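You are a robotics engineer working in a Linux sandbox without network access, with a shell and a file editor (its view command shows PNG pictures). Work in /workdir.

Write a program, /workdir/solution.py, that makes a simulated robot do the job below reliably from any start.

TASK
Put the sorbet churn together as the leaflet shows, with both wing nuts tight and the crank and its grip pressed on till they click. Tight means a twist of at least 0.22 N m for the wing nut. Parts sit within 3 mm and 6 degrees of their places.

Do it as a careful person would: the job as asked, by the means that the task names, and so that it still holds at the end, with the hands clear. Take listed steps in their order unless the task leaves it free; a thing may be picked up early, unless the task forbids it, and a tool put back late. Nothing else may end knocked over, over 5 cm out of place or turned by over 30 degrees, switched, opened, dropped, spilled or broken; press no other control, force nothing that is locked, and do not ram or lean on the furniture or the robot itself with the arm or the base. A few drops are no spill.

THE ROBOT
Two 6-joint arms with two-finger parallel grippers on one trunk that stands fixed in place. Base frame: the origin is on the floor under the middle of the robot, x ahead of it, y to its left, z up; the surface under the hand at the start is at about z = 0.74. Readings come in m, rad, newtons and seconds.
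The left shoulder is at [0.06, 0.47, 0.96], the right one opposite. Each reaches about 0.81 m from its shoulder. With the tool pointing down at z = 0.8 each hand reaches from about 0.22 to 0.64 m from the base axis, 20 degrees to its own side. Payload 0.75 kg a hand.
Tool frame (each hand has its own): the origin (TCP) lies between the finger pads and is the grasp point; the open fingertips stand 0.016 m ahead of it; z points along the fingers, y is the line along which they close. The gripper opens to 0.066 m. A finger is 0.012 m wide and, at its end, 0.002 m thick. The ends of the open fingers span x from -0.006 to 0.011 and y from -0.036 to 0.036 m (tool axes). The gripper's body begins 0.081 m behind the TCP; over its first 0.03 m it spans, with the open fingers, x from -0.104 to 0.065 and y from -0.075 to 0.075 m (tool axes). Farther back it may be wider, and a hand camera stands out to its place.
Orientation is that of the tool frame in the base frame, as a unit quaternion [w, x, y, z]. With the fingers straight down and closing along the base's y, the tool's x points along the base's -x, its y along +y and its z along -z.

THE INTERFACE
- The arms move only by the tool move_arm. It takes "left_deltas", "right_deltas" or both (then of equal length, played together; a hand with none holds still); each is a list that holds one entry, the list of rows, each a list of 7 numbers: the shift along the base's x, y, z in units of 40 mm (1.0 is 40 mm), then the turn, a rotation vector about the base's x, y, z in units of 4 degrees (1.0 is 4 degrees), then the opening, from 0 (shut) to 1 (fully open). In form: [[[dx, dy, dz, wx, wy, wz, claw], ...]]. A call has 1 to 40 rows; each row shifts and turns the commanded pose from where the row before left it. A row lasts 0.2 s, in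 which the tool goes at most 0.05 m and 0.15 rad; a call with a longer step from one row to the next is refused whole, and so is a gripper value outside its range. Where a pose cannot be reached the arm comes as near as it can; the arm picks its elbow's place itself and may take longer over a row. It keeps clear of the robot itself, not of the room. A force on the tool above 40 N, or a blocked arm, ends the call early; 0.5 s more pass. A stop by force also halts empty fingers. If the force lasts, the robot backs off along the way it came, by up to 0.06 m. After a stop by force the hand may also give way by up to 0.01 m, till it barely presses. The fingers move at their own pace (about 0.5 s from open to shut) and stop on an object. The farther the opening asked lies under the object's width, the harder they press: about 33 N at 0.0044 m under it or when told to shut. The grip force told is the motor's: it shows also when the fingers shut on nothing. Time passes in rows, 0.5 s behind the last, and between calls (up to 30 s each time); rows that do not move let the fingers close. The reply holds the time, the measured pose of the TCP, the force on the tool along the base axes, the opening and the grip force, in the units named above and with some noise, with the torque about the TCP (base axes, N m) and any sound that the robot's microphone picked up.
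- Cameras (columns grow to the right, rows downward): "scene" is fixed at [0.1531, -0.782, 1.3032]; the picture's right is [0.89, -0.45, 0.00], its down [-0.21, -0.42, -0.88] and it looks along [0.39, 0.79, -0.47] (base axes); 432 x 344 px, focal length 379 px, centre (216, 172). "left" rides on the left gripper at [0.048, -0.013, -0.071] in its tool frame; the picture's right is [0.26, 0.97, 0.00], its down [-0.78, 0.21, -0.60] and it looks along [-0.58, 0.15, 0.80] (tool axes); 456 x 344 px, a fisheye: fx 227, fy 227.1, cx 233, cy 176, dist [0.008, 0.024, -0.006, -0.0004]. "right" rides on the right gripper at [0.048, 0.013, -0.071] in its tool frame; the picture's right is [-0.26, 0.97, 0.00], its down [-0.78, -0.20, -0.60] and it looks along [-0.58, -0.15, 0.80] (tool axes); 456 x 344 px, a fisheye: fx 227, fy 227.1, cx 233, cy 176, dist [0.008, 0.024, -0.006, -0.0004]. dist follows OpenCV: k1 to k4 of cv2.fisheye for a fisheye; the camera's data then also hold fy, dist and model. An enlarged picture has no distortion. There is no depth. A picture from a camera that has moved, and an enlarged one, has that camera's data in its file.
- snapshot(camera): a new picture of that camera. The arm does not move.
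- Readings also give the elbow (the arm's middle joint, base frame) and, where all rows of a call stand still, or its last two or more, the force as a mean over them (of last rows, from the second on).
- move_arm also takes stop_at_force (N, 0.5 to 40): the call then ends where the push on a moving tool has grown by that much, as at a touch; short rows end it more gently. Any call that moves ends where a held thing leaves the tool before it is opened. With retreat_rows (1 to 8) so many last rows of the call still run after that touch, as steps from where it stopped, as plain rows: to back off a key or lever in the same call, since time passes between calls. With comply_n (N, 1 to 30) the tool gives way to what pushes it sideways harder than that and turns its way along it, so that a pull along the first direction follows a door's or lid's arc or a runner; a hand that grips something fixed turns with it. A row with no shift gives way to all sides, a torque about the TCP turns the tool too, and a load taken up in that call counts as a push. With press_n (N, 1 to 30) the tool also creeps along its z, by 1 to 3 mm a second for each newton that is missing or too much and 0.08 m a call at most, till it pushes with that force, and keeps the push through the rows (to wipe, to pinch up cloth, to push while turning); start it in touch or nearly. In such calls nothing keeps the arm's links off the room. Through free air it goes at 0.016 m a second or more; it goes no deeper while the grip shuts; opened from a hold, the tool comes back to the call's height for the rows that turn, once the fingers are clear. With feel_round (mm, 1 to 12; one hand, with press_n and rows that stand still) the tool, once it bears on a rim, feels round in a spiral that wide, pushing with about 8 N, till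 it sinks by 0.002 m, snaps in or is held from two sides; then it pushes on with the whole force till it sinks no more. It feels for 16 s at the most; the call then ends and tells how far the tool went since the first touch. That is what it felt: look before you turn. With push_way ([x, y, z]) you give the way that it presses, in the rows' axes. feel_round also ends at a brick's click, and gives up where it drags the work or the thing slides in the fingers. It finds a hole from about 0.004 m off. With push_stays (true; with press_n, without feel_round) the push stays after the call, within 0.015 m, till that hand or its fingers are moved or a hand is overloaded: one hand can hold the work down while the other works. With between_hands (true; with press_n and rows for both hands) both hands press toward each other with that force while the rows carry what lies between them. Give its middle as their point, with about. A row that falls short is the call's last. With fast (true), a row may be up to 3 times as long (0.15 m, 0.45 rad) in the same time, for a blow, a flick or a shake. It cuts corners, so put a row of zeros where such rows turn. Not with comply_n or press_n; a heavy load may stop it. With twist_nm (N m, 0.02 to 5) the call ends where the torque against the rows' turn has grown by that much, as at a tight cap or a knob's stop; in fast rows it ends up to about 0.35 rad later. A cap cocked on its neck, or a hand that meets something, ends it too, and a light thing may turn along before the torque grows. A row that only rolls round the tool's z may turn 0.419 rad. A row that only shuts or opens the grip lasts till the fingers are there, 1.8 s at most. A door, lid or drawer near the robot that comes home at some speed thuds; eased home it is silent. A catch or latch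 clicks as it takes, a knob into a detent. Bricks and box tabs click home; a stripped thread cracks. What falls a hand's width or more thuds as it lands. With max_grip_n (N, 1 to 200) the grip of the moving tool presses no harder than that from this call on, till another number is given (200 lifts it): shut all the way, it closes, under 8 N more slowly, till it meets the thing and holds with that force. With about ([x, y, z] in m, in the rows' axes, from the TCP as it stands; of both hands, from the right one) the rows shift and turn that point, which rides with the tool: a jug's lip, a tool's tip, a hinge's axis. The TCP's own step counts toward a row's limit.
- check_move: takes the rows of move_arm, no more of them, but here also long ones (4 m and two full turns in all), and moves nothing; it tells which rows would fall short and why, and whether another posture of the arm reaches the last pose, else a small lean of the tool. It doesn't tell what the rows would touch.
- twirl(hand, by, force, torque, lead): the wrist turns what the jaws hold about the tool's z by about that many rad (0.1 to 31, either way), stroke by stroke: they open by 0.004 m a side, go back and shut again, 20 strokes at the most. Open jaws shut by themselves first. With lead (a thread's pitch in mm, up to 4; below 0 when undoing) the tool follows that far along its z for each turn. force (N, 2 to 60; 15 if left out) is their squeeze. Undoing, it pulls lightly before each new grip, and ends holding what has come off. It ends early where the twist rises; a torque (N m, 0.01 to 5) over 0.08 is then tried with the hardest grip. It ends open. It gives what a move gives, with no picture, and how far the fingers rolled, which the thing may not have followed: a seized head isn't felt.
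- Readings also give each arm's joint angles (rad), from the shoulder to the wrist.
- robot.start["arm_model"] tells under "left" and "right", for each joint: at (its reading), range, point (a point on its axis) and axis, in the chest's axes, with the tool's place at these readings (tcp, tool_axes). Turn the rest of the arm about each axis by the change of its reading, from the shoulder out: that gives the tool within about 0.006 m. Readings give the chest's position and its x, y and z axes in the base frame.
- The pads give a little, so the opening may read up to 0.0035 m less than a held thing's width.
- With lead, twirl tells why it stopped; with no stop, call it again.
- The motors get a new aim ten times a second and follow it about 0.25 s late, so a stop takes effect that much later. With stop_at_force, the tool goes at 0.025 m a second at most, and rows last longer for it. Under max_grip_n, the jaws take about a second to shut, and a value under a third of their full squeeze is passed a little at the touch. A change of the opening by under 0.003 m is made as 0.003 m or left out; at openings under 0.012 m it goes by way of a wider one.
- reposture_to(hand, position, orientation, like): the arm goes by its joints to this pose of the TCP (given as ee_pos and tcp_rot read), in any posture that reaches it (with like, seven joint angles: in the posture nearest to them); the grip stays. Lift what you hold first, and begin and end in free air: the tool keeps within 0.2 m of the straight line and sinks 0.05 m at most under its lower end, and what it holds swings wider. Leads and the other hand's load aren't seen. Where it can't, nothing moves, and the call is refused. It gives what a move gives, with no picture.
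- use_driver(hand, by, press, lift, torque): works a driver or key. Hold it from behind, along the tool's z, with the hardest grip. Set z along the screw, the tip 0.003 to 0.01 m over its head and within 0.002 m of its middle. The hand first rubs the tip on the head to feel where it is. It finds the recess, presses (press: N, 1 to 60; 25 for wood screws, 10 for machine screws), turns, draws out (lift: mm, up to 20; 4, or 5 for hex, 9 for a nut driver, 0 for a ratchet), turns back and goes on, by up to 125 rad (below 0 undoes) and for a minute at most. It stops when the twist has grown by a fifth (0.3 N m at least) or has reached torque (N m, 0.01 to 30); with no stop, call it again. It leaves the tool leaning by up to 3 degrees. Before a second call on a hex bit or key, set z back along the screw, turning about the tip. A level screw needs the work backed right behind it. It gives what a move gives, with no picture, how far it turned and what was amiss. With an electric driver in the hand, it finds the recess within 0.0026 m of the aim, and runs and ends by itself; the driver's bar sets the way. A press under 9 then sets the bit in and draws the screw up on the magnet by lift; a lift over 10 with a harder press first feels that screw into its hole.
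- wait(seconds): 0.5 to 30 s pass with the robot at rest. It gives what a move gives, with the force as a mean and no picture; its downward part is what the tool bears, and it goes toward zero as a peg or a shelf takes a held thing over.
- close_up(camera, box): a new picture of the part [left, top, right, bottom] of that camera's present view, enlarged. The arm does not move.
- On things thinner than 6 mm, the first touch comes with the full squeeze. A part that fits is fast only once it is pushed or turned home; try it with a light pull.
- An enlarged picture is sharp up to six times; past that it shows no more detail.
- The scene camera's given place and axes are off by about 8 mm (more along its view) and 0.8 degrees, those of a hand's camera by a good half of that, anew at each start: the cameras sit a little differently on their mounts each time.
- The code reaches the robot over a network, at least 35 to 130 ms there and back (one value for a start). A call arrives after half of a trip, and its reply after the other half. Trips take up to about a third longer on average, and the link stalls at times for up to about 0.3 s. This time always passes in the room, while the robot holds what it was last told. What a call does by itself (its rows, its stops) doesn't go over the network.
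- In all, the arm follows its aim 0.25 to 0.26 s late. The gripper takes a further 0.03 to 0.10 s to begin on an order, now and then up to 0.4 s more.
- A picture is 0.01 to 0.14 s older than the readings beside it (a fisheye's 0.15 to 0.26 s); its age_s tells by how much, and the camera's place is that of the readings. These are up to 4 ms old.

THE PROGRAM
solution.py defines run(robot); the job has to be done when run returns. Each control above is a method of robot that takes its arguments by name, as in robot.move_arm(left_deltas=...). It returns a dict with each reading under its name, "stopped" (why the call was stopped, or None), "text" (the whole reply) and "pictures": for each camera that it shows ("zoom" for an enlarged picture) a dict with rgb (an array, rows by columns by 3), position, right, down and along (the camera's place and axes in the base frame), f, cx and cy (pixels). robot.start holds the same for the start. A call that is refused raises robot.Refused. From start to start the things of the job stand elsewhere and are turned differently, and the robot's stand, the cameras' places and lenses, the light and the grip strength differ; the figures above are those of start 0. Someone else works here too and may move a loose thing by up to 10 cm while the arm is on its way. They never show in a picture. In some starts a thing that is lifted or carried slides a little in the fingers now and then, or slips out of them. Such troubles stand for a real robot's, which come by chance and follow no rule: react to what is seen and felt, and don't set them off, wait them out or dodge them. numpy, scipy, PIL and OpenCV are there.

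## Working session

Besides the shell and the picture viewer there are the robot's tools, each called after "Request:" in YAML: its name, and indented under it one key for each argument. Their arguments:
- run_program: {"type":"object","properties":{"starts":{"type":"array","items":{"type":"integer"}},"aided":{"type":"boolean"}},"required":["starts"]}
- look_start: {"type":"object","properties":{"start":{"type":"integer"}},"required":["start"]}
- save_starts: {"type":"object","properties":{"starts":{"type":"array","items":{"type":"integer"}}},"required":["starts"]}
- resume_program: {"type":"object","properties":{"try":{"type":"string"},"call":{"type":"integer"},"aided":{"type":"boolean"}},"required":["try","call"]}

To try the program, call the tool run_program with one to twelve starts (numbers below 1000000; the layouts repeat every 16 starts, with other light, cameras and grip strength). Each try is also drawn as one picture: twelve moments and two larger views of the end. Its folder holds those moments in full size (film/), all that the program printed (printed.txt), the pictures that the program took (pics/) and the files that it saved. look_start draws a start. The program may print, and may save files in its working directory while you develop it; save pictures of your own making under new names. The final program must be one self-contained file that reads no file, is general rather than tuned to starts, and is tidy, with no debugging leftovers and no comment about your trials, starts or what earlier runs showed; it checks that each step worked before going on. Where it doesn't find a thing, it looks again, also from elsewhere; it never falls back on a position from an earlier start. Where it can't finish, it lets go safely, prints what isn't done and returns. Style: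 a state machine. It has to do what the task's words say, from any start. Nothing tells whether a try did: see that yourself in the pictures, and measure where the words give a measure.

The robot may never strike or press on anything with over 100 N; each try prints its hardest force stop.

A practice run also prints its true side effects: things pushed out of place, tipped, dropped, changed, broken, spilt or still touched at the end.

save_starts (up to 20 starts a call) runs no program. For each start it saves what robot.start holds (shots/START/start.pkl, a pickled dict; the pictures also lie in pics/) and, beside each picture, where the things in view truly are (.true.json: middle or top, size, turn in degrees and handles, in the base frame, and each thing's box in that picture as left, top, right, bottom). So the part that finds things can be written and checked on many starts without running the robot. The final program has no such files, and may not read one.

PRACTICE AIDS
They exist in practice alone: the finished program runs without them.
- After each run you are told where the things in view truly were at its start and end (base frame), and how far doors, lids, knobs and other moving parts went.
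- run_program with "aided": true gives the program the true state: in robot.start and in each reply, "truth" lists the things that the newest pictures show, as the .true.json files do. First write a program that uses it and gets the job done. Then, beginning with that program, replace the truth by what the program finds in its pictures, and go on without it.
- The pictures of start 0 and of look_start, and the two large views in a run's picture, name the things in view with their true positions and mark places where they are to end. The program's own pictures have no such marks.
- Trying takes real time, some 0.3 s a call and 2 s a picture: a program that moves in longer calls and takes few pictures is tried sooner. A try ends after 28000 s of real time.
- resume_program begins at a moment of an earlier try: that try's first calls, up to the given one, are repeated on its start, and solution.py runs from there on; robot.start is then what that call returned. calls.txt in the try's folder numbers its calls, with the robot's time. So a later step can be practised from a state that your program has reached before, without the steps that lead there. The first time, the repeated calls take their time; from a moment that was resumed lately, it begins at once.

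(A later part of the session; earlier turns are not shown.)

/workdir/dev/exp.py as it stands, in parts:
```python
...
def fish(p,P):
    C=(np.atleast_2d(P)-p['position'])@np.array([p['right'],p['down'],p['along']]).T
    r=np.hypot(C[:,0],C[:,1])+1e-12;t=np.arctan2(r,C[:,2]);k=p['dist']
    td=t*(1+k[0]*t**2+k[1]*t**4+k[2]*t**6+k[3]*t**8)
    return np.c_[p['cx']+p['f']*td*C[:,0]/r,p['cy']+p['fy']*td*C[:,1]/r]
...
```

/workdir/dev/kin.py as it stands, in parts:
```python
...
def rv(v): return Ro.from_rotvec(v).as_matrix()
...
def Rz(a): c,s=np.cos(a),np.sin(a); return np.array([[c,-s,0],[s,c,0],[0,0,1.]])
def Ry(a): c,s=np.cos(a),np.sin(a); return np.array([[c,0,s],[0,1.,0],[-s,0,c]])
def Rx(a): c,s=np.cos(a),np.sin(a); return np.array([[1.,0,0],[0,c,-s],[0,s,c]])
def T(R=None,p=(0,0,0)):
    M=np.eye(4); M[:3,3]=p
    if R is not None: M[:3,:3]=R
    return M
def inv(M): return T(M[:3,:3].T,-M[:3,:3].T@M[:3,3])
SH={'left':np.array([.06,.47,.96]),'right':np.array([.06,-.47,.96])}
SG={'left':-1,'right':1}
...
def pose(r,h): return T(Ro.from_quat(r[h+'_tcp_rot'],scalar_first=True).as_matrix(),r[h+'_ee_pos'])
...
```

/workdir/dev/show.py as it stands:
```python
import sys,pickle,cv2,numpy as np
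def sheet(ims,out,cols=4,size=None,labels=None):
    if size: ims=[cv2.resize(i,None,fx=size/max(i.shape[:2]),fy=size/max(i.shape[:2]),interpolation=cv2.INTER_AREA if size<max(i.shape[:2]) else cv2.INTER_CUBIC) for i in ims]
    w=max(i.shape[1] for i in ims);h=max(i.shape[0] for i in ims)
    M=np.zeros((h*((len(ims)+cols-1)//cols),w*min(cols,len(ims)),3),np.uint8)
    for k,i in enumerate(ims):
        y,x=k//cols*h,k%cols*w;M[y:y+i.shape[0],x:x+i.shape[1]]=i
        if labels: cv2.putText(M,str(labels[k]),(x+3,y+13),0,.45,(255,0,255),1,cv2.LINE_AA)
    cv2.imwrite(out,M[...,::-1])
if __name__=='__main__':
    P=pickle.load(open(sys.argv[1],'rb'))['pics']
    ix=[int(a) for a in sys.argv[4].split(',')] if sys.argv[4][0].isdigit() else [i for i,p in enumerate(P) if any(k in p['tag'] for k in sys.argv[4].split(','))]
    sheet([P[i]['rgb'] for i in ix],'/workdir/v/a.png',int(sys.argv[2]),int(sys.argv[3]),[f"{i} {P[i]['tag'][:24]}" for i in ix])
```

```bash
cd /workdir; cat > dev/vis.py <<'E'
import cv2
from scipy.spatial import ConvexHull
from kin import *

class Convex:
    """A convex piece: half-spaces, cut by a round wall about the z of its frame if it has a radius."""
    def __init__(self, planes, radius=None, frame=None):
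        self.planes, self.radius = np.array(planes, float), radius
        self.frame = np.eye(4) if frame is None else frame
        self.lines, self.arcs, self.wall = [], [], None

    def span(self, eye, pts, grow):
        """Where the rays from eye to pts enter and leave the piece, as fractions of their length."""
        R, p = self.frame[:3, :3], self.frame[:3, 3]
        o, d = (eye - p) @ R, (pts - eye) @ R
        rate = d @ self.planes[:, :3].T
        rate[rate == 0] = 1e-12
        t = (grow - self.planes[:, 3] - self.planes[:, :3] @ o) / rate
        a, b = np.where(rate < 0, t, -9.).max(1), np.where(rate > 0, t, 9.).min(1)
        if self.radius:
            A = d[:, 0] ** 2 + d[:, 1] ** 2 + 1e-18
            B = d[:, :2] @ o[:2]
            disc = B * B - A * (o[:2] @ o[:2] - (self.radius + grow) ** 2)
            root = np.sqrt(np.maximum(disc, 0))
            a, b = np.maximum(a, (-B - root) / A), np.where(disc > 0, np.minimum(b, (root - B) / A), -9.)
        return a, b

def hull(verts, frame=None):
    verts = np.array(verts, float)
    h = ConvexHull(verts)
    c = Convex(np.unique(h.equations.round(7), axis=0), None, frame)
    pairs = set()
    for i, (tri, around) in enumerate(zip(h.simplices, h.neighbors)):
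        for k, j in enumerate(around):
            if h.equations[i, :3] @ h.equations[j, :3] < .995:
                pairs.add(tuple(sorted(np.delete(tri, k))))
    c.lines = [(verts[i], verts[j]) for i, j in sorted(pairs)]
    return c

def box(xs, ys, zs, frame=None):
    return hull([(x, y, z) for x in xs for y in ys for z in zs], frame)

def cyl(r, z0, z1, x=0., y=0., frame=None):
    c = Convex([(0, 0, -1, z0), (0, 0, 1, -z1)], r, T(None, (x, y, 0)) if frame is None else frame)
    c.arcs, c.wall = [(r, z, -np.pi, np.pi) for z in (z0, z1)], (z0, z1, np.pi)
    return c

def sector(ri, ro, z0, z1, half):
    """A piece of a ring round +x; its bore is cut by the caller."""
    s, co = np.sin(half), np.cos(half)
    c = Convex([(0, 0, -1, z0), (0, 0, 1, -z1), (-s, co, 0, 0), (-s, -co, 0, 0)], ro)
    c.arcs, c.wall = [(r, z, -half, half) for r in (ri, ro) for z in (z0, z1)], (z0, z1, half)
    for k in (-1, 1):
        ring = [np.array([r * co, k * r * s, z]) for r, z in ((ri, z0), (ro, z0), (ro, z1), (ri, z1))]
        c.lines += [(ring[i], ring[i - 1]) for i in range(4)]
    return c

def plain(c):
    """The same piece with no edges to look for."""
    c.lines, c.arcs, c.wall = [], [], None
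    return c

def pm(a):
    return (-a, a)

class Shape:
    """Solids (colour, piece, holes...) with points along their edges."""
    def __init__(self, solids, step=.001, counts=None):
        self.solids, self.counts = solids, []
        P, D, C, E, self.walls = [], [], [], [], []
        def spread(length):
            n = counts[len(self.counts)] if counts else max(2, int(length / step))
            self.counts.append(n)
            return (np.arange(n) + .5) / n
        for colour, *pieces in solids:
            for c in pieces:
                runs = [(a + np.outer(.04 + .92 * spread(np.linalg.norm(b - a)), b - a), b - a) for a, b in c.lines]
                for r, z, a0, a1 in c.arcs:
                    a = a0 + (a1 - a0) * spread(r * (a1 - a0))
                    runs.append((np.c_[r * np.cos(a), r * np.sin(a), z + 0 * a], np.c_[-np.sin(a), np.cos(a), 0 * a]))
                for p, d in runs:
                    P.append(move(c.frame, p))
                    D.append(np.broadcast_to(unit(d), p.shape) @ c.frame[:3, :3].T)
                    C.append(np.full(len(p), COLOURS.index(colour)))
                    E.append(np.full(len(p), len(E)))
                if c.wall and c is pieces[0]:
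                    z0, z1, _ = c.wall
                    self.walls.append((c, z0 + (z1 - z0) * spread(z1 - z0), COLOURS.index(colour)))
        self.P, self.D, self.C, self.E = map(np.concatenate, (P, D, C, E))
        self.lo, self.hi = self.P.min(0), self.P.max(0)
        self.middle, self.reach = (self.lo + self.hi) / 2, np.linalg.norm(self.hi - self.lo) / 2 + .002

    def edges(self, eye):
        """Edge points, directions, colours and edge numbers as seen from eye, with the outlines of round walls."""
        P, D, C, E = [self.P], [self.D], [self.C], [self.E]
        for c, z, colour in self.walls:
            o = (eye - c.frame[:3, 3]) @ c.frame[:3, :3]
            half = np.arccos(min(1., c.radius / (np.hypot(o[0], o[1]) + 1e-9)))
            for a in np.arctan2(o[1], o[0]) + np.array(pm(half)):
                there = half > .2 and abs(wrap(a)) <= c.wall[2]
                P.append(move(c.frame, np.c_[c.radius * np.cos(a) + 0 * z, c.radius * np.sin(a) + 0 * z, z]))
                D.append(np.tile(c.frame[:3, 2], (len(z), 1)))
                C.append(np.full(len(z), colour if there else -1))
                E.append(np.full(len(z), self.E[-1] + len(E)))
        return [np.concatenate(a) for a in (P, D, C, E)]

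    def hides(self, eye, pts, grow=-.00015):
        out = np.zeros(len(pts), bool)
        d = pts - eye
        t = np.clip(d @ (self.middle - eye) / (d * d).sum(1), 0, 1)
        near = np.flatnonzero(np.linalg.norm(eye + t[:, None] * d - self.middle, axis=1) < self.reach + max(grow, 0))
        for _, body, *holes in self.solids:
            if not len(near):
                break
            a, b = body.span(eye, pts[near], grow)
            a, b = np.maximum(a, 0), np.minimum(b, 1)
            hit = a < b
            for hole in holes if hit.any() else ():
                ha, hb = hole.span(eye, pts[near], max(-grow, 0))
                hit &= ~((ha <= a) & (hb >= b))
            out[near[hit]] = True
            near = near[~hit]
        return out

def move(M, p): return p @ M[:3, :3].T + M[:3, 3]
def unit(v): return v / (np.linalg.norm(v, axis=-1, keepdims=True) + 1e-12)
def wrap(a, period=2 * np.pi): return (a + period / 2) % period - period / 2

COLOURS = ['blue', 'green', 'red', 'yellow', 'wood', 'pale', 'metal', 'dark']

class Picture:
    def __init__(self, data):
        self.rgb, self.f, self.c = data['rgb'], data['f'], np.array([data['cx'], data['cy']]) - PIXEL_SHIFT
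        self.fy, self.dist = data.get('fy', data['f']), data.get('dist')
        axes = np.array([data['right'], data['down'], data['along']], float).T
        self.told = T(Ro.from_matrix(axes).as_matrix(), data['position'])
        self.pose = self.told.copy()
        self.size = np.array(self.rgb.shape[1::-1])
        self.smooth = cv2.GaussianBlur(np.sqrt(self.rgb.astype(np.float32) * 255 + 400), (0, 0), .8)
        self.masks = colour_masks(self.rgb)
        self.near = np.array([cv2.dilate(m.astype(np.uint8), np.ones((7, 7), np.uint8)) for m in self.masks])

    def pixel(self, C):
        """Pixels of points given in the camera's frame."""
        if self.dist is None:
            return self.c + self.f * C[:, :2] / np.maximum(C[:, 2:], 1e-4)
        r = np.hypot(C[:, 0], C[:, 1]) + 1e-12
        t = np.arctan2(r, C[:, 2])
        t = t * np.polyval(np.r_[self.dist[::-1], 1], np.minimum(t * t, 3))
        return self.c + C[:, :2] * (t / r)[:, None] * (self.f, self.fy)

    def project(self, P):
        return self.pixel((np.atleast_2d(P) - self.pose[:3, 3]) @ self.pose[:3, :3])

    def rays(self, uv):
        d = (np.atleast_2d(uv) - self.c) / (self.f, self.fy)
        if self.dist is None:
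            return unit(np.c_[d, np.ones(len(d))]) @ self.pose[:3, :3].T
        r = np.linalg.norm(d, axis=1) + 1e-12
        t = r.copy()
        for _ in range(8):
            t = r / np.polyval(np.r_[self.dist[::-1], 1], t * t)
        return np.c_[d * (np.sin(t) / r)[:, None], np.cos(t)] @ self.pose[:3, :3].T

    def on_level(self, uv, z):
        d, eye = self.rays(uv), self.pose[:3, 3]
        return eye + d * ((z - eye[2]) / np.minimum(d[:, 2], -1e-3))[:, None]

    def inside(self, uv, margin=3):
        ok = np.all((uv > margin) & (uv < self.size - 1 - margin), axis=1)
        return ok if self.dist is None else ok & (np.linalg.norm(uv - self.c, axis=1) < 235)

PIXEL_SHIFT = .5

def colour_masks(rgb):
    h, s, v = np.moveaxis(cv2.cvtColor(cv2.GaussianBlur(rgb, (0, 0), .7), cv2.COLOR_RGB2HSV).astype(int), 2, 0)
    return np.array([(h > 96) & (h < 116) & (s > 110) & (v > 40),
                     (h > 50) & (h < 88) & (s > 70) & (v > 20),
                     ((h < 6) | (h > 170)) & (s > 110) & (v > 40),
                     (h > 19) & (h < 32) & (s > 140) & (v > 50),
                     (h > 6) & (h < 21) & (s > 70) & (v > 25),
                     (s < 60) & (v > 110),
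                     (s < 90) & (v > 45),
                     (v < 85) & (s < 110)])

def outline(pic, shape, pose, others=(), gap=4., most=400):
    """The visible edge points of a shape: their numbers, places, pixels, normals in the picture and colours."""
    eye = pic.pose[:3, 3]
    own = move(inv(pose), eye)
    P, D, C, E = shape.edges(own)
    W = move(pose, P)
    uv = pic.project(W)
    along = (pic.project(W + 1e-4 * D @ pose[:3, :3].T) - uv) * 1e4
    scale = np.linalg.norm(along, axis=1)
    k = np.flatnonzero((C >= 0) & pic.inside(uv) & (scale * np.linalg.norm(W - eye, axis=1) > .15 * pic.f))
    cell = np.floor(uv[k] / gap).astype(np.int64)
    k = k[np.unique((E[k] * 1000 + cell[:, 0]) * 1000 + cell[:, 1], return_index=True)[1]]
    k = k[~shape.hides(own, P[k])]
    for other, where, grow in others:
        back = inv(where)
        k = k[~other.hides(move(back, eye), move(back, W[k]), grow)]
    k = np.sort(k)
    if len(k) > most:
        k = k[np.linspace(0, len(k) - 1, most).astype(int)]
    t = unit(along[k])
    return k, W[k], uv[k], np.c_[t[:, 1], -t[:, 0]], C[k]

def edge_peaks(pic, uv, normal, colour, reach, keep=5):
    """Offsets and strengths of the picture's edges along each normal."""
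    s = np.arange(-reach - 2, reach + 3, dtype=np.float32)
    tangent = np.c_[-normal[:, 1], normal[:, 0]]
    line = uv[:, None] + s[None, :, None] * normal[:, None]
    side = [cv2.remap(pic.smooth, (line + k * tangent[:, None]).astype(np.float32), None, cv2.INTER_LINEAR,
                      borderMode=cv2.BORDER_REPLICATE) for k in (-1.5, 0, 1.5)]
    mean = sum(side) / 3
    g = np.linalg.norm(mean[:, 2:] - mean[:, :-2], axis=2) / 2
    cross = np.linalg.norm(side[2] - side[0], axis=2)[:, 2:-2] / 3
    a, b, c = g[:, :-2], g[:, 1:-1], g[:, 2:]
    offset = s[2:-2] + .5 * (a - c) / np.minimum(a - 2 * b + c, -1e-6)
    clean = np.maximum(b - 1.5 * cross - .7, 0) * ((b > a) & (b >= c))
    at = np.clip(line[:, 2:-2].round().astype(int), 0, pic.size - 1)
    strength = clean / (clean + 5) * (.1 + .9 * pic.near[colour[:, None], at[..., 1], at[..., 0]])
    best = np.argsort(-strength, axis=1)[:, :keep]
    return np.clip(np.take_along_axis(offset, best, 1), -reach - 1, reach + 1), np.take_along_axis(strength, best, 1)

def pull(offset, strength, at, sigma):
    """Where the edges near each point lie, and how far to trust that."""
    w = strength * np.exp(-.5 * ((offset - at[:, None]) / sigma) ** 2)
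    total = w.sum(1)
    return (w * offset).sum(1) / (total + 1e-12), total / (total + .3)

def slope(pic, W, normal):
    """How far each pixel moves along its normal for a shift of its point, in pixels a metre."""
    uv = pic.project(W)
    return np.array([((pic.project(W + e) - uv) * normal).sum(1) for e in 1e-5 * np.eye(3)]).T * 1e5

def nudged(M, step, about=None):
    """M shifted by step[:3] and turned by step[3:] about a point, both in the outer frame's axes."""
    about = M[:3, 3] if about is None else about
    R = rv(step[3:])
    return T(R, about - R @ about + step[:3]) @ M
E
cat > dev/models.py <<'E'
from vis import *
PAR=dict(can_r=45,can_ri=42,can_h=128,can_floor=4,sock_r=8,sock_ri=4.5,sock_h=10,
 lid_r=47,lid_z0=6,lid_z1=10,lid_kr=13,lid_h=30,lid_hole=7,lid_pr=41,
 bush_r=15,bush_z=10,bush_h=22,bush_r0=11,bush_hole=6.5,
 pack_ri=51,pack_ro=77,pack_h=120,pack_half=39.5,cap_r=11,cap_x=64,cap_h=148,
 br_l=128,br_w=18,br_t=12,br_hole=11,br_sh=5,br_sx=111,rib_x0=30,rib_x1=70,rib_w=4,rib_h=18,
 tub_r=97,tub_ri=84,tub_h=140,post_x0=97,post_x1=126,post_w=15,post_z0=90,post_z1=170,stud_x=111,stud_r=4,stud_h=198,
 div_r=52,div_w=2,div_h=120,tub_floor=12,seat_r=49,seat_ri=46,seat_h=20,hoop_r=97.7,hoop0=18,hoop1=34,hoop2=104,hoop3=120,
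 nut_r=10,nut_h=14,nut_hole=4,wing_x0=7,wing_x1=21,wing_w=2.5,wing_z0=4,wing_z1=10,wing_z2=16,wing_z3=22,
 hub_w=13,hub_h=20,hub_sq=4.8,arm_x1=82,arm_w=10,arm_z0=0,arm_z1=10,pin_x=70,pin_r=4,pin_h=36,
 grip_r0=11,grip_z1=30,grip_r2=14,grip_z2=40,grip_r3=14,grip_z3=48,grip_r4=9,grip_h=55,grip_hole=4.2,
 da_pr=4,da_pz=8,da_r=6,da_sz=182,da_sq=4.5,da_h=198,da_x0=31,da_x1=39.5,da_w=5,da_z0=12,da_z1=100,da_b0=18,da_b1=56,da_b2=94,da_bh=4,da_bw=3)
def build(name,par,counts=None):
    class p: pass
    for k,v in par.items(): setattr(p,k,v/1e3)
    if name=='can': S=[('metal',cyl(p.can_r,0,p.can_h),cyl(p.can_ri,p.can_floor,p.can_h)),('metal',cyl(p.sock_r,p.can_floor,p.sock_h),cyl(p.sock_ri,p.can_floor,p.sock_h))]
    if name=='lid': S=[('metal',cyl(p.lid_r,p.lid_z0,p.lid_z1),plain(cyl(p.lid_hole,0,p.lid_h))),('metal',cyl(p.lid_kr,p.lid_z1,p.lid_h),cyl(p.lid_hole,0,p.lid_h)),('metal',cyl(p.lid_pr,0,p.lid_z0),plain(cyl(p.lid_hole,0,p.lid_h)))]
    if name=='bush': S=[('yellow',cyl(p.bush_r,p.bush_z,p.bush_h),cyl(p.bush_hole,0,p.bush_h)),('yellow',cyl(p.bush_r0,0,p.bush_z),plain(cyl(p.bush_hole,0,p.bush_h)))]
    if name=='pack': S=[('blue',sector(p.pack_ri,p.pack_ro,0,p.pack_h,np.radians(p.pack_half*1e3)),plain(cyl(p.pack_ri,0,p.pack_h))),('pale',cyl(p.cap_r,p.pack_h,p.cap_h,p.cap_x))]
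    if name=='bridge': S=[('green',box(pm(p.br_l),pm(p.br_w),(0,p.br_t)),cyl(p.br_hole,0,p.br_t),*[cyl(p.br_sh,0,p.br_t,k*p.br_sx) for k in pm(1)])]+[('green',box((k*p.rib_x0,k*p.rib_x1),pm(p.rib_w),(p.br_t,p.rib_h))) for k in pm(1)]
    if name=='tub':
        bore=lambda:plain(cyl(p.tub_ri,p.tub_floor,p.tub_h))
        S=[('wood',cyl(p.tub_r,0,p.tub_h),cyl(p.tub_ri,p.tub_floor,p.tub_h)),('wood',cyl(p.hoop_r,p.hoop0,p.hoop1),bore()),('wood',cyl(p.hoop_r,p.hoop2,p.hoop3),bore()),
           ('metal',cyl(p.seat_r,p.tub_floor,p.seat_h),cyl(p.seat_ri,p.tub_floor,p.seat_h))]
        S+=[('green',box((k*p.post_x0,k*p.post_x1),pm(p.post_w),(p.post_z0,p.post_z1))) for k in pm(1)]
        S+=[('metal',cyl(p.stud_r,p.post_z1,p.stud_h,k*p.stud_x)) for k in pm(1)]
        S+=[('wood',box((p.div_r,p.tub_ri),pm(p.div_w),(p.tub_floor,p.div_h),T(Rz(k*np.pi/2)))) for k in range(4)]
    if name=='nut': S=[('metal',cyl(p.nut_r,0,p.nut_h),cyl(p.nut_hole,0,p.nut_h))]+[('metal',hull([(k*x,y,z) for y in pm(p.wing_w) for x,z in((p.wing_x0,p.wing_z0),(p.wing_x1,p.wing_z1),(p.wing_x1,p.wing_z3),(p.wing_x0,p.wing_z2))])) for k in pm(1)]
    if name=='crank': S=[('red',box(pm(p.hub_w),pm(p.hub_w),(0,p.hub_h)),box(pm(p.hub_sq),pm(p.hub_sq),(0,p.hub_h))),('red',box((p.hub_w,p.arm_x1),pm(p.arm_w),(p.arm_z0,p.arm_z1))),('metal',cyl(p.pin_r,p.arm_z1,p.pin_h,p.pin_x))]
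    if name=='grip':
        a=np.arange(8)*np.pi/4+np.pi/8;ring=lambda r,z:[(r*np.cos(b),r*np.sin(b),z) for b in a]
        L=[(p.grip_r0,0),(p.grip_r0,p.grip_z1),(p.grip_r2,p.grip_z2),(p.grip_r3,p.grip_z3),(p.grip_r4,p.grip_h)]
        S=[('wood',hull(ring(*L[i])+ring(*L[i+1])))+((cyl(p.grip_hole,0,.028),) if i==0 else ()) for i in range(4)]
    if name=='dasher':
        S=[('metal',cyl(p.da_pr,0,p.da_pz)),('metal',cyl(p.da_r,p.da_pz,p.da_sz)),('metal',box(pm(p.da_sq),pm(p.da_sq),(p.da_sz,p.da_h)))]
        S+=[('pale',box((k*p.da_x0,k*p.da_x1),pm(p.da_w),(p.da_z0,p.da_z1))) for k in pm(1)]
        S+=[('pale',box(pm(p.da_x0),pm(p.da_bw),(z-p.da_bh,z+p.da_bh))) for z in(p.da_b0,p.da_b1,p.da_b2)]
    return Shape(S,.002 if name=='tub' else .001,counts)
NAMES={'churn tub':'tub','churn can':'can','cold pack':'pack','dasher':'dasher','can lid':'lid','churn bridge':'bridge','brass bush':'bush','wing nut':'nut','crank':'crank','crank grip':'grip'}
def draw(pic,items,scale=1,fingers=()):
    im=cv2.resize(pic.rgb,None,fx=scale,fy=scale,interpolation=cv2.INTER_CUBIC)
    for i,(s,M) in enumerate(items):
        k,W,uv,n,c=outline(pic,s,M,[(a,b,-.00015) for j,(a,b) in enumerate(items) if j!=i]+list(fingers),gap=4/scale,most=3000)
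        for u in (uv+.5)*scale-.5: cv2.circle(im,(int(u[0]*16),int(u[1]*16)),10,(255,0,255),-1,cv2.LINE_AA,4)
    return im
E
cat > dev/t1.py <<'E'
from exp import *
from models import *
from show import sheet
from scipy.optimize import minimize
np.set_printoptions(precision=1,suppress=True,linewidth=200)
P=pickle.load(open('/workdir/runs/005_start0/log.pkl','rb'))['pics']
SH_={n:build(n,PAR) for n in NAMES.values()}
def tpose(t):
    n=NAMES[t['name']];y=np.radians(t['yaw']);s=SH_[n];c=np.array(t['centre'])
    R=Rz(y)
    if n=='pack': R=Rz(y-np.pi/2)
    if n=='dasher': R=Rz(y)@Rx(np.pi/2)
    if n=='crank': d=np.radians(52);R=np.array([[-np.cos(d),-np.sin(d),0],[0,0,-1],[-np.sin(d),np.cos(d),0]]).T;R[:,1]=np.cross(R[:,2],R[:,0])
    if n=='grip': R=Rz(y+np.pi)@Ry(np.radians(86))
    return n,T(R,c-R@s.middle)
items=[tpose(t) for t in P[0]['truth'] if t['name'] in NAMES]
poses={};ims=[]
for p in P:
    if 'dist' not in p: continue
    pic=Picture(p)
    L=[]
    for n,M in items:
        if n in('nut','can','lid'): continue
        k,W,uv,nn,c=outline(pic,SH_[n],M,[(SH_[a],b,0) for a,b in items if b is not M],gap=3)
        L.append((W,c))
    W=np.concatenate([a for a,b in L]);C=np.concatenate([b for a,b in L]);ok=C<5;W=W[ok];C=C[ok]
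    x=np.zeros(3)
    dt=np.array([cv2.distanceTransform((~m).astype(np.uint8),cv2.DIST_L2,3) for m in pic.masks[:5]])
    def f(x,cap):
        pic.pose=nudged(pic.told,np.r_[0,0,0,x]);u=np.clip(pic.project(W).round().astype(int),0,pic.size-1)
        d=np.minimum(dt[C,u[:,1],u[:,0]],cap);return np.where(pic.masks[7][u[:,1],u[:,0]]&(d>3),cap*.5,d).mean()
    for cap in(20,8,4): x=minimize(f,x,args=(cap,),method='Nelder-Mead',options=dict(initial_simplex=x+np.r_[np.zeros((1,3)),np.eye(3)*.002*cap],xatol=1e-3)).x
    f(x,4);poses[p['tag']]=pic.pose
    print(p['tag'],np.degrees(p['q']).round(),Rz(p['q'][0]*SG[p['cam']]).T@np.degrees(x))
    if p['tag'] in('right0','right1','right9','left1'): ims.append(draw(pic,[(SH_[n],M) for n,M in items],1.7))
sheet(ims,'/workdir/v/a.png',2)
pickle.dump((poses,items),open('/workdir/dev/ba0.pkl','wb'))
E
cd dev; time python3 t1.py
```

```text
right0 [  16.   -6.  102.    0.   69. -123.] [ 0.5  0.5 -4. ]
right1 [ 39.  23.  71.  -2.  44. 121.] [ 2.4  0.5 -2.7]
right2 [59. 35. 41. -1. 77. 88.] [ 1.5 -0.7 -3.5]
right3 [ 53.  12.  80.  -1.  57. 122.] [ 1.7  0.4 -3.2]
right4 [46.  0. 82.  1. 88. 23.] [ 0.6 -0.1 -3.7]
right5 [ 40. -34. 117.  -1.  62. 102.] [ 1.9 -0.4 -3.6]
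right6 [ 23. -22. 121.   1.  74. -49.] [-0.2  0.  -3. ]
right7 [48.  7. 90.  1. 91.  1.] [-0.5 -0.5 -3.7]
right8 [ 30.  36.  50.   1.  61. -98.] [ 2.3  1.2 -3.6]
right9 [  32.   18.   83.    0.   43. -126.] [ 2.1  0.6 -3.3]
right10 [  22.   17.   78.    0.   58. -124.] [ 1.3  0.7 -4.4]
right11 [39. 20. 58. -1. 80. 94.] [ 0.9 -0.6 -4.6]
right12 [  8. -23. 124.   1.  66. -94.] [ 1.   0.7 -4.1]
right13 [ 42. -20. 123.  -2.  36. 120.] [ 2.  -0.3 -2.9]
right14 [  21.    7.   82.    0.   51. -124.] [ 1.9  0.8 -3.4]
right15 [ 37.  -1.  93.   1.  75. -21.] [ 1.   0.3 -3.4]
left0 [34. 13. 71.  1. 96. 26.] [-2.9 -0.9 -1.6]
left1 [36.  7. 76.  0. 97. 56.] [-2.6 -0.5 -1.4]
left2 [36. -1. 99.  1. 82.  1.] [-3.2 -0.7 -0.6]
left3 [ 35.  32.  44.   1. 108. -72.] [-3.8 -0.8 -1.3]
left4 [ 41.  22.  61.  -1.  84. 121.] [-2.8  1.2  0.2]
left5 [ 27.   4.  94.   1.  77. -12.] [-2.4 -1.  -0.8]
left6 [ 41.  35.  37.  -1. 109. 104.] [-3.4  1.  -1.2]
left7 [51. 16. 71.  0. 85. 39.] [-2.3 -0.1 -0.9]
left8 [45. 29. 54. -1. 81. 89.] [-2.1  0.3 -1. ]
left9 [  38.   39.   35.    1.   75. -101.] [-2.7 -0.1 -1.2]
left10 [ 12. -11. 112.   1.  62. -74.] [-3.  -0.6 -1.2]
left11 [ 55.  36.  51.  -1.  63. 109.] [-0.8  0.2 -0.2]
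real	0m4.569s
user	0m4.034s
sys	0m0.445s
```

View /workdir/v/a.png

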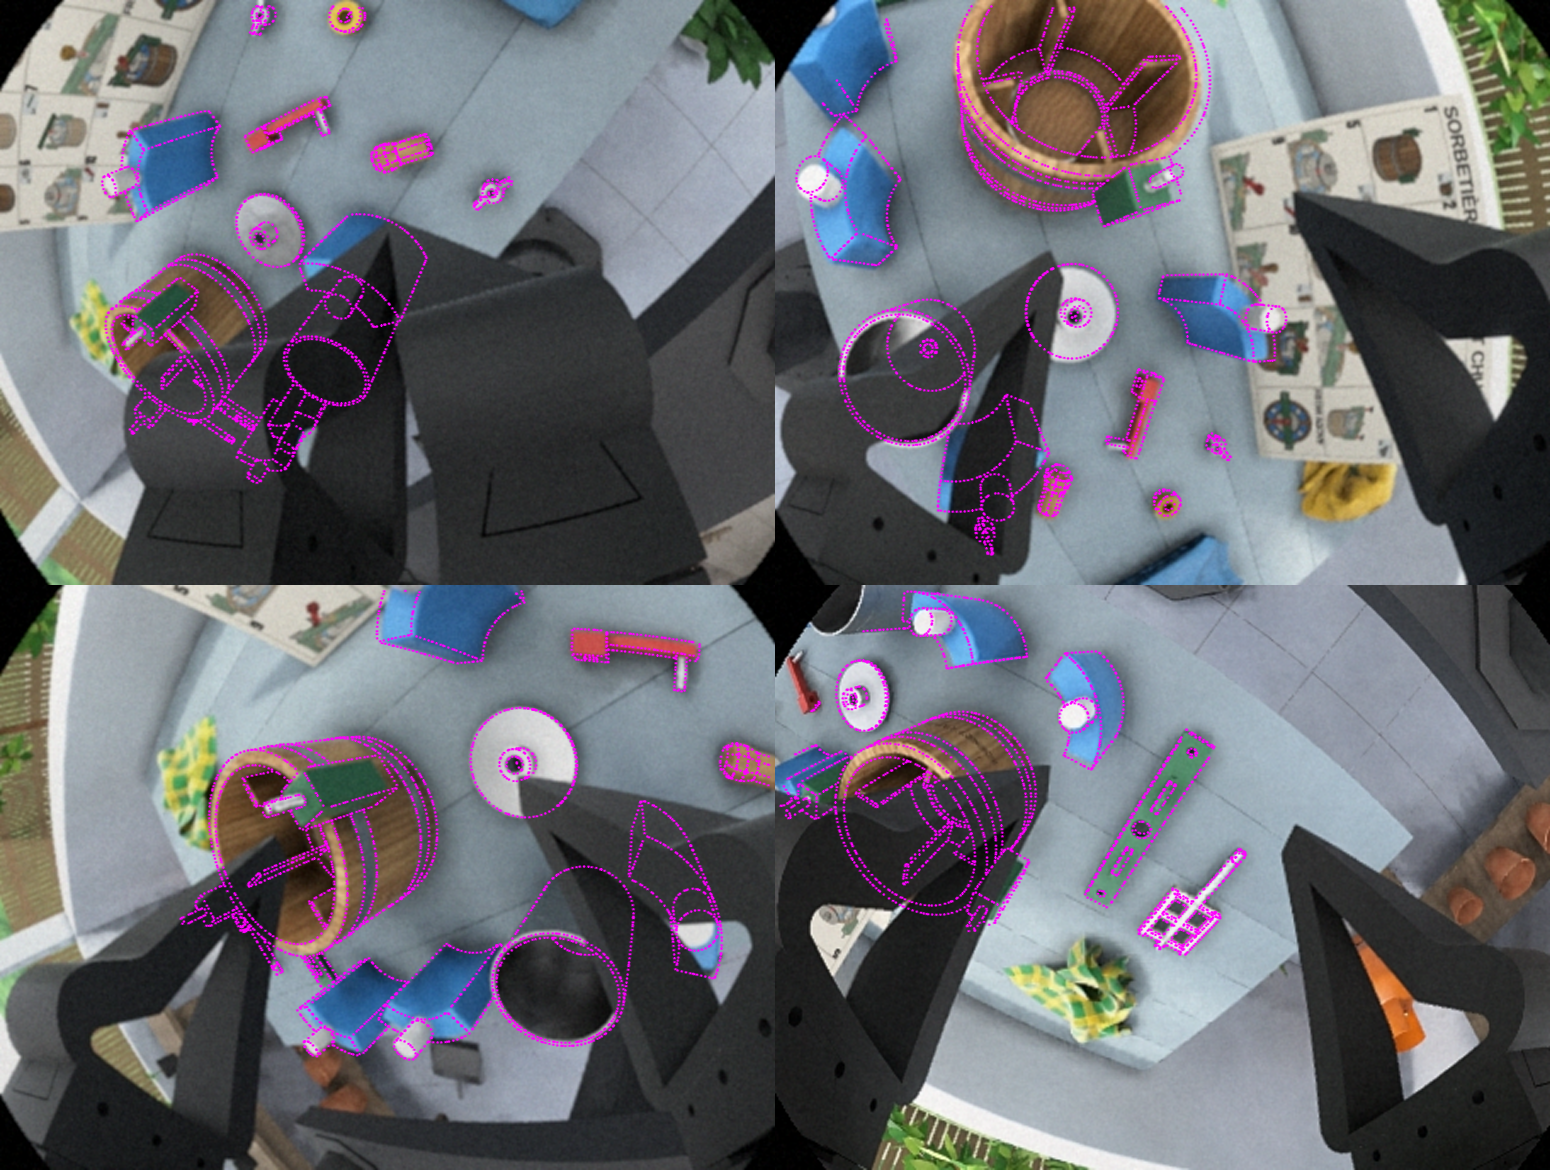

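```bash
cd /workdir/dev; cat > ba.py <<'E'
from exp import *
from models import *
import vis
from show import sheet
np.set_printoptions(precision=1,suppress=True,linewidth=200)
import json,os
def uses(n):
    base=build(n,PAR);out=[]
    for k in PAR:
        q=dict(PAR);q[k]+=.01
        try: s=build(n,q,base.counts)
        except Exception: continue
        e=np.array([.3,.2,.5])
        if s.P.shape!=base.P.shape or abs(s.edges(e)[0]-base.edges(e)[0]).max()>1e-9: out.append(k)
    return out
def adjust(pics,group,cams,items,par,sched,free,maskf,anchor=None,upright=True,rigid=None):
    """pics: Picture list, group: cam key per picture; cams: dict key->pose; items list [name,pose]"""
    keys=list(cams);names=sorted({n for n,M in items});U={n:[k for k in uses(n) if k in free] for n in names};pk=sorted({k for n in names for k in U[n]})
    o0=6*len(keys);p0=o0+6*len(items);N=p0+len(pk)
    for sig,reach in sched:
        S={n:build(n,par) for n in names};dS={n:{k:build(n,{**par,k:par[k]+.02},S[n].counts) for k in U[n]} for n in names}
        rows=[]
        for pic,g in zip(pics,group):
            pic.pose=cams[g];z=max(1,pic.f/227);ci=keys.index(g)*6
            sc=1 if z==1 else (z if sig>1.2 else 1+(z-1)*max(0,sig-.7)*2)
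            for j,(n,M) in enumerate(items):
                k,W,uv,nn,c=outline(pic,S[n],M,[(S[a],b,.0005) for a,b in items if b is not M],gap=4)
                ok=~maskf(pic,g,W);k,W,uv,nn,c=k[ok],W[ok],uv[ok],nn[ok],c[ok]
                if len(k)<10: continue
                off,st=edge_peaks(pic,uv,nn,c,int(reach*sc)+1)
                G=slope(pic,W,nn);eye=move(inv(M),pic.pose[:3,3]);P0=S[n].edges(eye)[0][k]
                J=[-G,-np.cross(W-pic.pose[:3,3],G),G,np.cross(W-M[:3,3],G)]
                for kk in U[n]:
                    d=dS[n][kk].edges(eye)[0]
                    d=(d[k]-P0)@M[:3,:3].T/.02 if len(d)==len(S[n].edges(eye)[0]) else 0*W
                    d[np.linalg.norm(d,axis=1)>5e-3]=0
                    J.append((d*G).sum(1)[:,None])
                ix=np.r_[ci:ci+6,o0+6*j:o0+6*j+6,[p0+pk.index(kk) for kk in U[n]]].astype(int)
                rows.append((ix,np.hstack(J),off,st,sig*sc,z,n))
        x=np.zeros(N)
        for it in range(5):
            H=np.zeros((N,N));b=np.zeros(N);res={}
            for ix,J,off,st,s,z,n in rows:
                at=J@x[ix];mu,w=pull(off,st,at,s);res.setdefault((n,z>1),[]).append(np.c_[mu-at,w]);w=w/s**2*(.3 if z==1 else 1)
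                H[np.ix_(ix,ix)]+=J.T@(J*w[:,None]);b[ix]+=J.T@(w*mu)
            d=np.r_[np.tile([1/.003**2]*3+[1/.02**2]*3,len(keys)),np.tile([1/.002**2]*3+[1/.03**2]*3,len(items)),np.full(len(pk),1/.7**2)]
            for j,(n,M) in enumerate(items):
                i=o0+6*j
                if upright and n not in('grip','crank','dasher'):
                    d[i+2:i+5]=1e13
                    if anchor is not None:
                        d[i:i+2]+=1/.00003**2;b[i:i+2]+=(anchor[j][:2]-move(M,S[n].middle)[:2])/.00003**2*1
            x=np.linalg.solve(H+np.diag(d),b)
        for i,g in enumerate(keys): cams[g]=nudged(cams[g],x[6*i:6*i+6])
        for j in range(len(items)): items[j][1]=nudged(items[j][1],x[o0+6*j:o0+6*j+6])
        for i,k in enumerate(pk): par[k]+=x[p0+i]
        print(sig,{n:'%.2f/%.2f'%(np.sqrt(np.average(np.vstack(r)[:,0]**2,weights=np.vstack(r)[:,1])),np.vstack(r)[:,1].mean()) for (n,z),r in res.items() if z},flush=True)
    sd=np.sqrt(np.diag(np.linalg.inv(H+np.diag(d))))[p0:]
    for pic,g in zip(pics,group): pic.pose=cams[g]
    return dict(zip(pk,sd))
def fingermask(P):
    F={}
    for h in SH:
        for g in(0,1):
            L=[p['rgb'] for p in P if 'dist' in p and p['cam']==h and round(p['gap']/.066)==g]
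            if not L: continue
            m=(np.percentile(np.array(L).max(3),85,axis=0)<95).astype(np.uint8)
            F[h,g]=cv2.dilate(cv2.morphologyEx(m,cv2.MORPH_OPEN,np.ones((3,3))),np.ones((5,5)))>0
    ref=Picture([p for p in P if 'dist' in p][0])
    def maskf(pic,g,W):
        if pic.key is None: return np.zeros(len(W),bool)
        ref.pose=pic.pose;u=np.clip(ref.project(W).round().astype(int),0,ref.size-1)
        return F[pic.key][u[:,1],u[:,0]]
    return maskf
def load(P):
    pics=[]
    for p in P:
        q=Picture(p);q.key=(p['cam'],round(p['gap']/.066)) if p['cam']!='scene' else None;pics.append(q)
    return pics
E
cat > t2.py <<'E'
from ba import *
P=pickle.load(open('/workdir/runs/005_start0/log.pkl','rb'))['pics'][:-1]
cams,items=pickle.load(open('ba0.pkl','rb'));items=[list(i) for i in items]
anchor=[np.array(t['centre']) for t in P[0]['truth'] if t['name'] in NAMES]
pics=load(P);group=[p['tag'].split()[0] for p in P];mf=fingermask(P);par=dict(PAR)
fixed={'can_r','can_h','lid_r','lid_h','bush_h','cap_h','br_l','br_w','rib_h','stud_h','wing_z3','da_h','grip_h','pin_h','hub_w'}
full=[i for i,p in enumerate(P) if 'dist' in p]
adjust([pics[i] for i in full],[group[i] for i in full],cams,items,par,[(3,8),(2,6),(1.5,5)],set(),mf,anchor)
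sd=adjust(pics,group,cams,items,par,[(1.5,4),(1.25,4),(1.25,4),(1,4),(1,4),(.8,4),(.7,3)],set(par)-fixed,mf,anchor)
print(' '.join(f'{k}={par[k]:.2f}({sd[k]:.2f})' for k in PAR if k in sd))
pickle.dump((cams,items,par),open('ba1.pkl','wb'))
S={n:build(n,par) for n in NAMES.values()}
ix=[92,94,37,12,53,63,101,48,56,49,24,68]
sheet([draw(pics[i],[(S[n],M) for n,M in items],1) for i in ix],'/workdir/v/a.png',4,labels=ix)
E
time python3 t2.py
```

```text
3 {}
2 {}
1.5 {}
1.5 {'tub': '1.42/0.64', 'pack': '1.37/0.65', 'lid': '1.35/0.75', 'nut': '2.70/0.65', 'crank': '1.61/0.63', 'grip': '2.97/0.50', 'bush': '1.96/0.66', 'can': '1.40/0.76', 'bridge': '1.00/0.68', 'dasher': '1.30/0.69'}
1.25 {'tub': '1.18/0.63', 'pack': '1.20/0.65', 'lid': '1.05/0.73', 'nut': '2.17/0.64', 'crank': '1.23/0.65', 'grip': '2.48/0.49', 'bush': '1.59/0.66', 'can': '1.21/0.74', 'bridge': '0.79/0.68', 'dasher': '1.10/0.69'}
1.25 {'tub': '1.17/0.63', 'pack': '1.18/0.65', 'lid': '1.04/0.73', 'nut': '2.09/0.64', 'crank': '1.26/0.65', 'grip': '2.60/0.50', 'bush': '1.55/0.67', 'can': '1.21/0.74', 'bridge': '0.77/0.68', 'dasher': '1.05/0.70'}
1 {'tub': '0.77/0.58', 'pack': '1.00/0.61', 'lid': '0.56/0.71', 'nut': '1.00/0.59', 'crank': '0.79/0.62', 'grip': '1.48/0.43', 'bush': '1.01/0.64', 'can': '0.70/0.69', 'bridge': '0.59/0.65', 'dasher': '0.80/0.64'}
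1 {'tub': '0.73/0.58', 'pack': '1.00/0.62', 'lid': '0.55/0.71', 'nut': '0.99/0.60', 'crank': '0.78/0.63', 'grip': '1.45/0.44', 'bush': '0.99/0.64', 'can': '0.68/0.69', 'bridge': '0.58/0.65', 'dasher': '0.81/0.64'}
0.8 {'tub': '0.51/0.53', 'pack': '0.81/0.52', 'lid': '0.34/0.69', 'nut': '0.62/0.55', 'crank': '0.61/0.58', 'grip': '0.87/0.36', 'bush': '0.55/0.60', 'can': '0.43/0.64', 'bridge': '0.51/0.61', 'dasher': '0.58/0.58'}
0.7 {'tub': '0.43/0.50', 'pack': '0.60/0.43', 'lid': '0.29/0.68', 'nut': '0.47/0.49', 'crank': '0.46/0.52', 'grip': '0.59/0.28', 'bush': '0.33/0.57', 'can': '0.35/0.61', 'bridge': '0.42/0.58', 'dasher': '0.48/0.52'}
can_ri=42.25(0.01) can_floor=-0.34(0.13) sock_r=9.20(0.05) sock_ri=5.99(0.09) sock_h=14.38(0.26) lid_z0=12.00(0.04) lid_z1=12.16(0.03) lid_kr=14.95(0.02) lid_hole=7.45(0.02) lid_pr=36.68(0.15) bush_r=15.95(0.01) bush_z=10.04(0.05) bush_r0=9.62(0.04) bush_hole=7.29(0.02) pack_ri=58.24(0.02) pack_ro=84.43(0.02) pack_h=114.79(0.02) pack_half=34.41(0.01) cap_r=10.42(0.01) cap_x=71.04(0.02) br_t=11.87(0.05) br_hole=10.95(0.05) br_sh=4.38(0.06) br_sx=112.01(0.09) rib_x0=34.51(0.13) rib_x1=77.57(0.11) rib_w=3.39(0.03) tub_r=96.81(0.03) tub_ri=85.85(0.03) tub_h=140.28(0.04) post_x0=97.46(0.07) post_x1=125.41(0.04) post_w=12.96(0.04) post_z0=100.61(0.15) post_z1=170.44(0.07) stud_x=111.29(0.08) stud_r=3.42(0.05) div_r=54.29(0.07) div_w=2.97(0.05) div_h=120.73(0.08) tub_floor=18.72(0.19) seat_r=51.00(0.07) seat_ri=50.99(0.08) seat_h=32.37(0.18) hoop_r=97.66(0.03) hoop0=18.98(0.07) hoop1=35.90(0.07) hoop2=105.04(0.07) hoop3=121.88(0.07) nut_r=10.01(0.01) nut_h=16.27(0.04) nut_hole=4.20(0.02) wing_x0=6.76(0.03) wing_x1=20.52(0.02) wing_w=2.72(0.01) wing_z0=3.76(0.16) wing_z1=9.08(0.12) wing_z2=17.31(0.06) hub_h=17.57(0.04) hub_sq=5.57(0.06) arm_x1=81.38(0.05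) arm_w=7.27(0.03) arm_z0=0.12(0.05) arm_z1=9.11(0.05) pin_x=72.15(0.04) pin_r=3.71(0.02) grip_r0=12.23(0.02) grip_z1=28.17(0.04) grip_r2=14.56(0.03) grip_z2=41.37(0.12) grip_r3=13.41(0.03) grip_z3=50.18(0.03) grip_r4=6.84(0.08) grip_hole=6.11(0.10) da_pr=0.99(0.40) da_pz=5.53(0.44) da_r=5.22(0.04) da_sz=178.45(0.17) da_sq=4.12(0.06) da_x0=29.24(0.04) da_x1=39.35(0.04) da_w=-0.00(0.04) da_z0=12.63(0.21) da_z1=103.65(0.16) da_b0=21.82(0.18) da_b1=59.75(0.15) da_b2=97.87(0.14) da_bh=5.68(0.03) da_bw=0.01(0.04)
real	1m10.059s
user	1m9.245s
sys	0m1.252s
```

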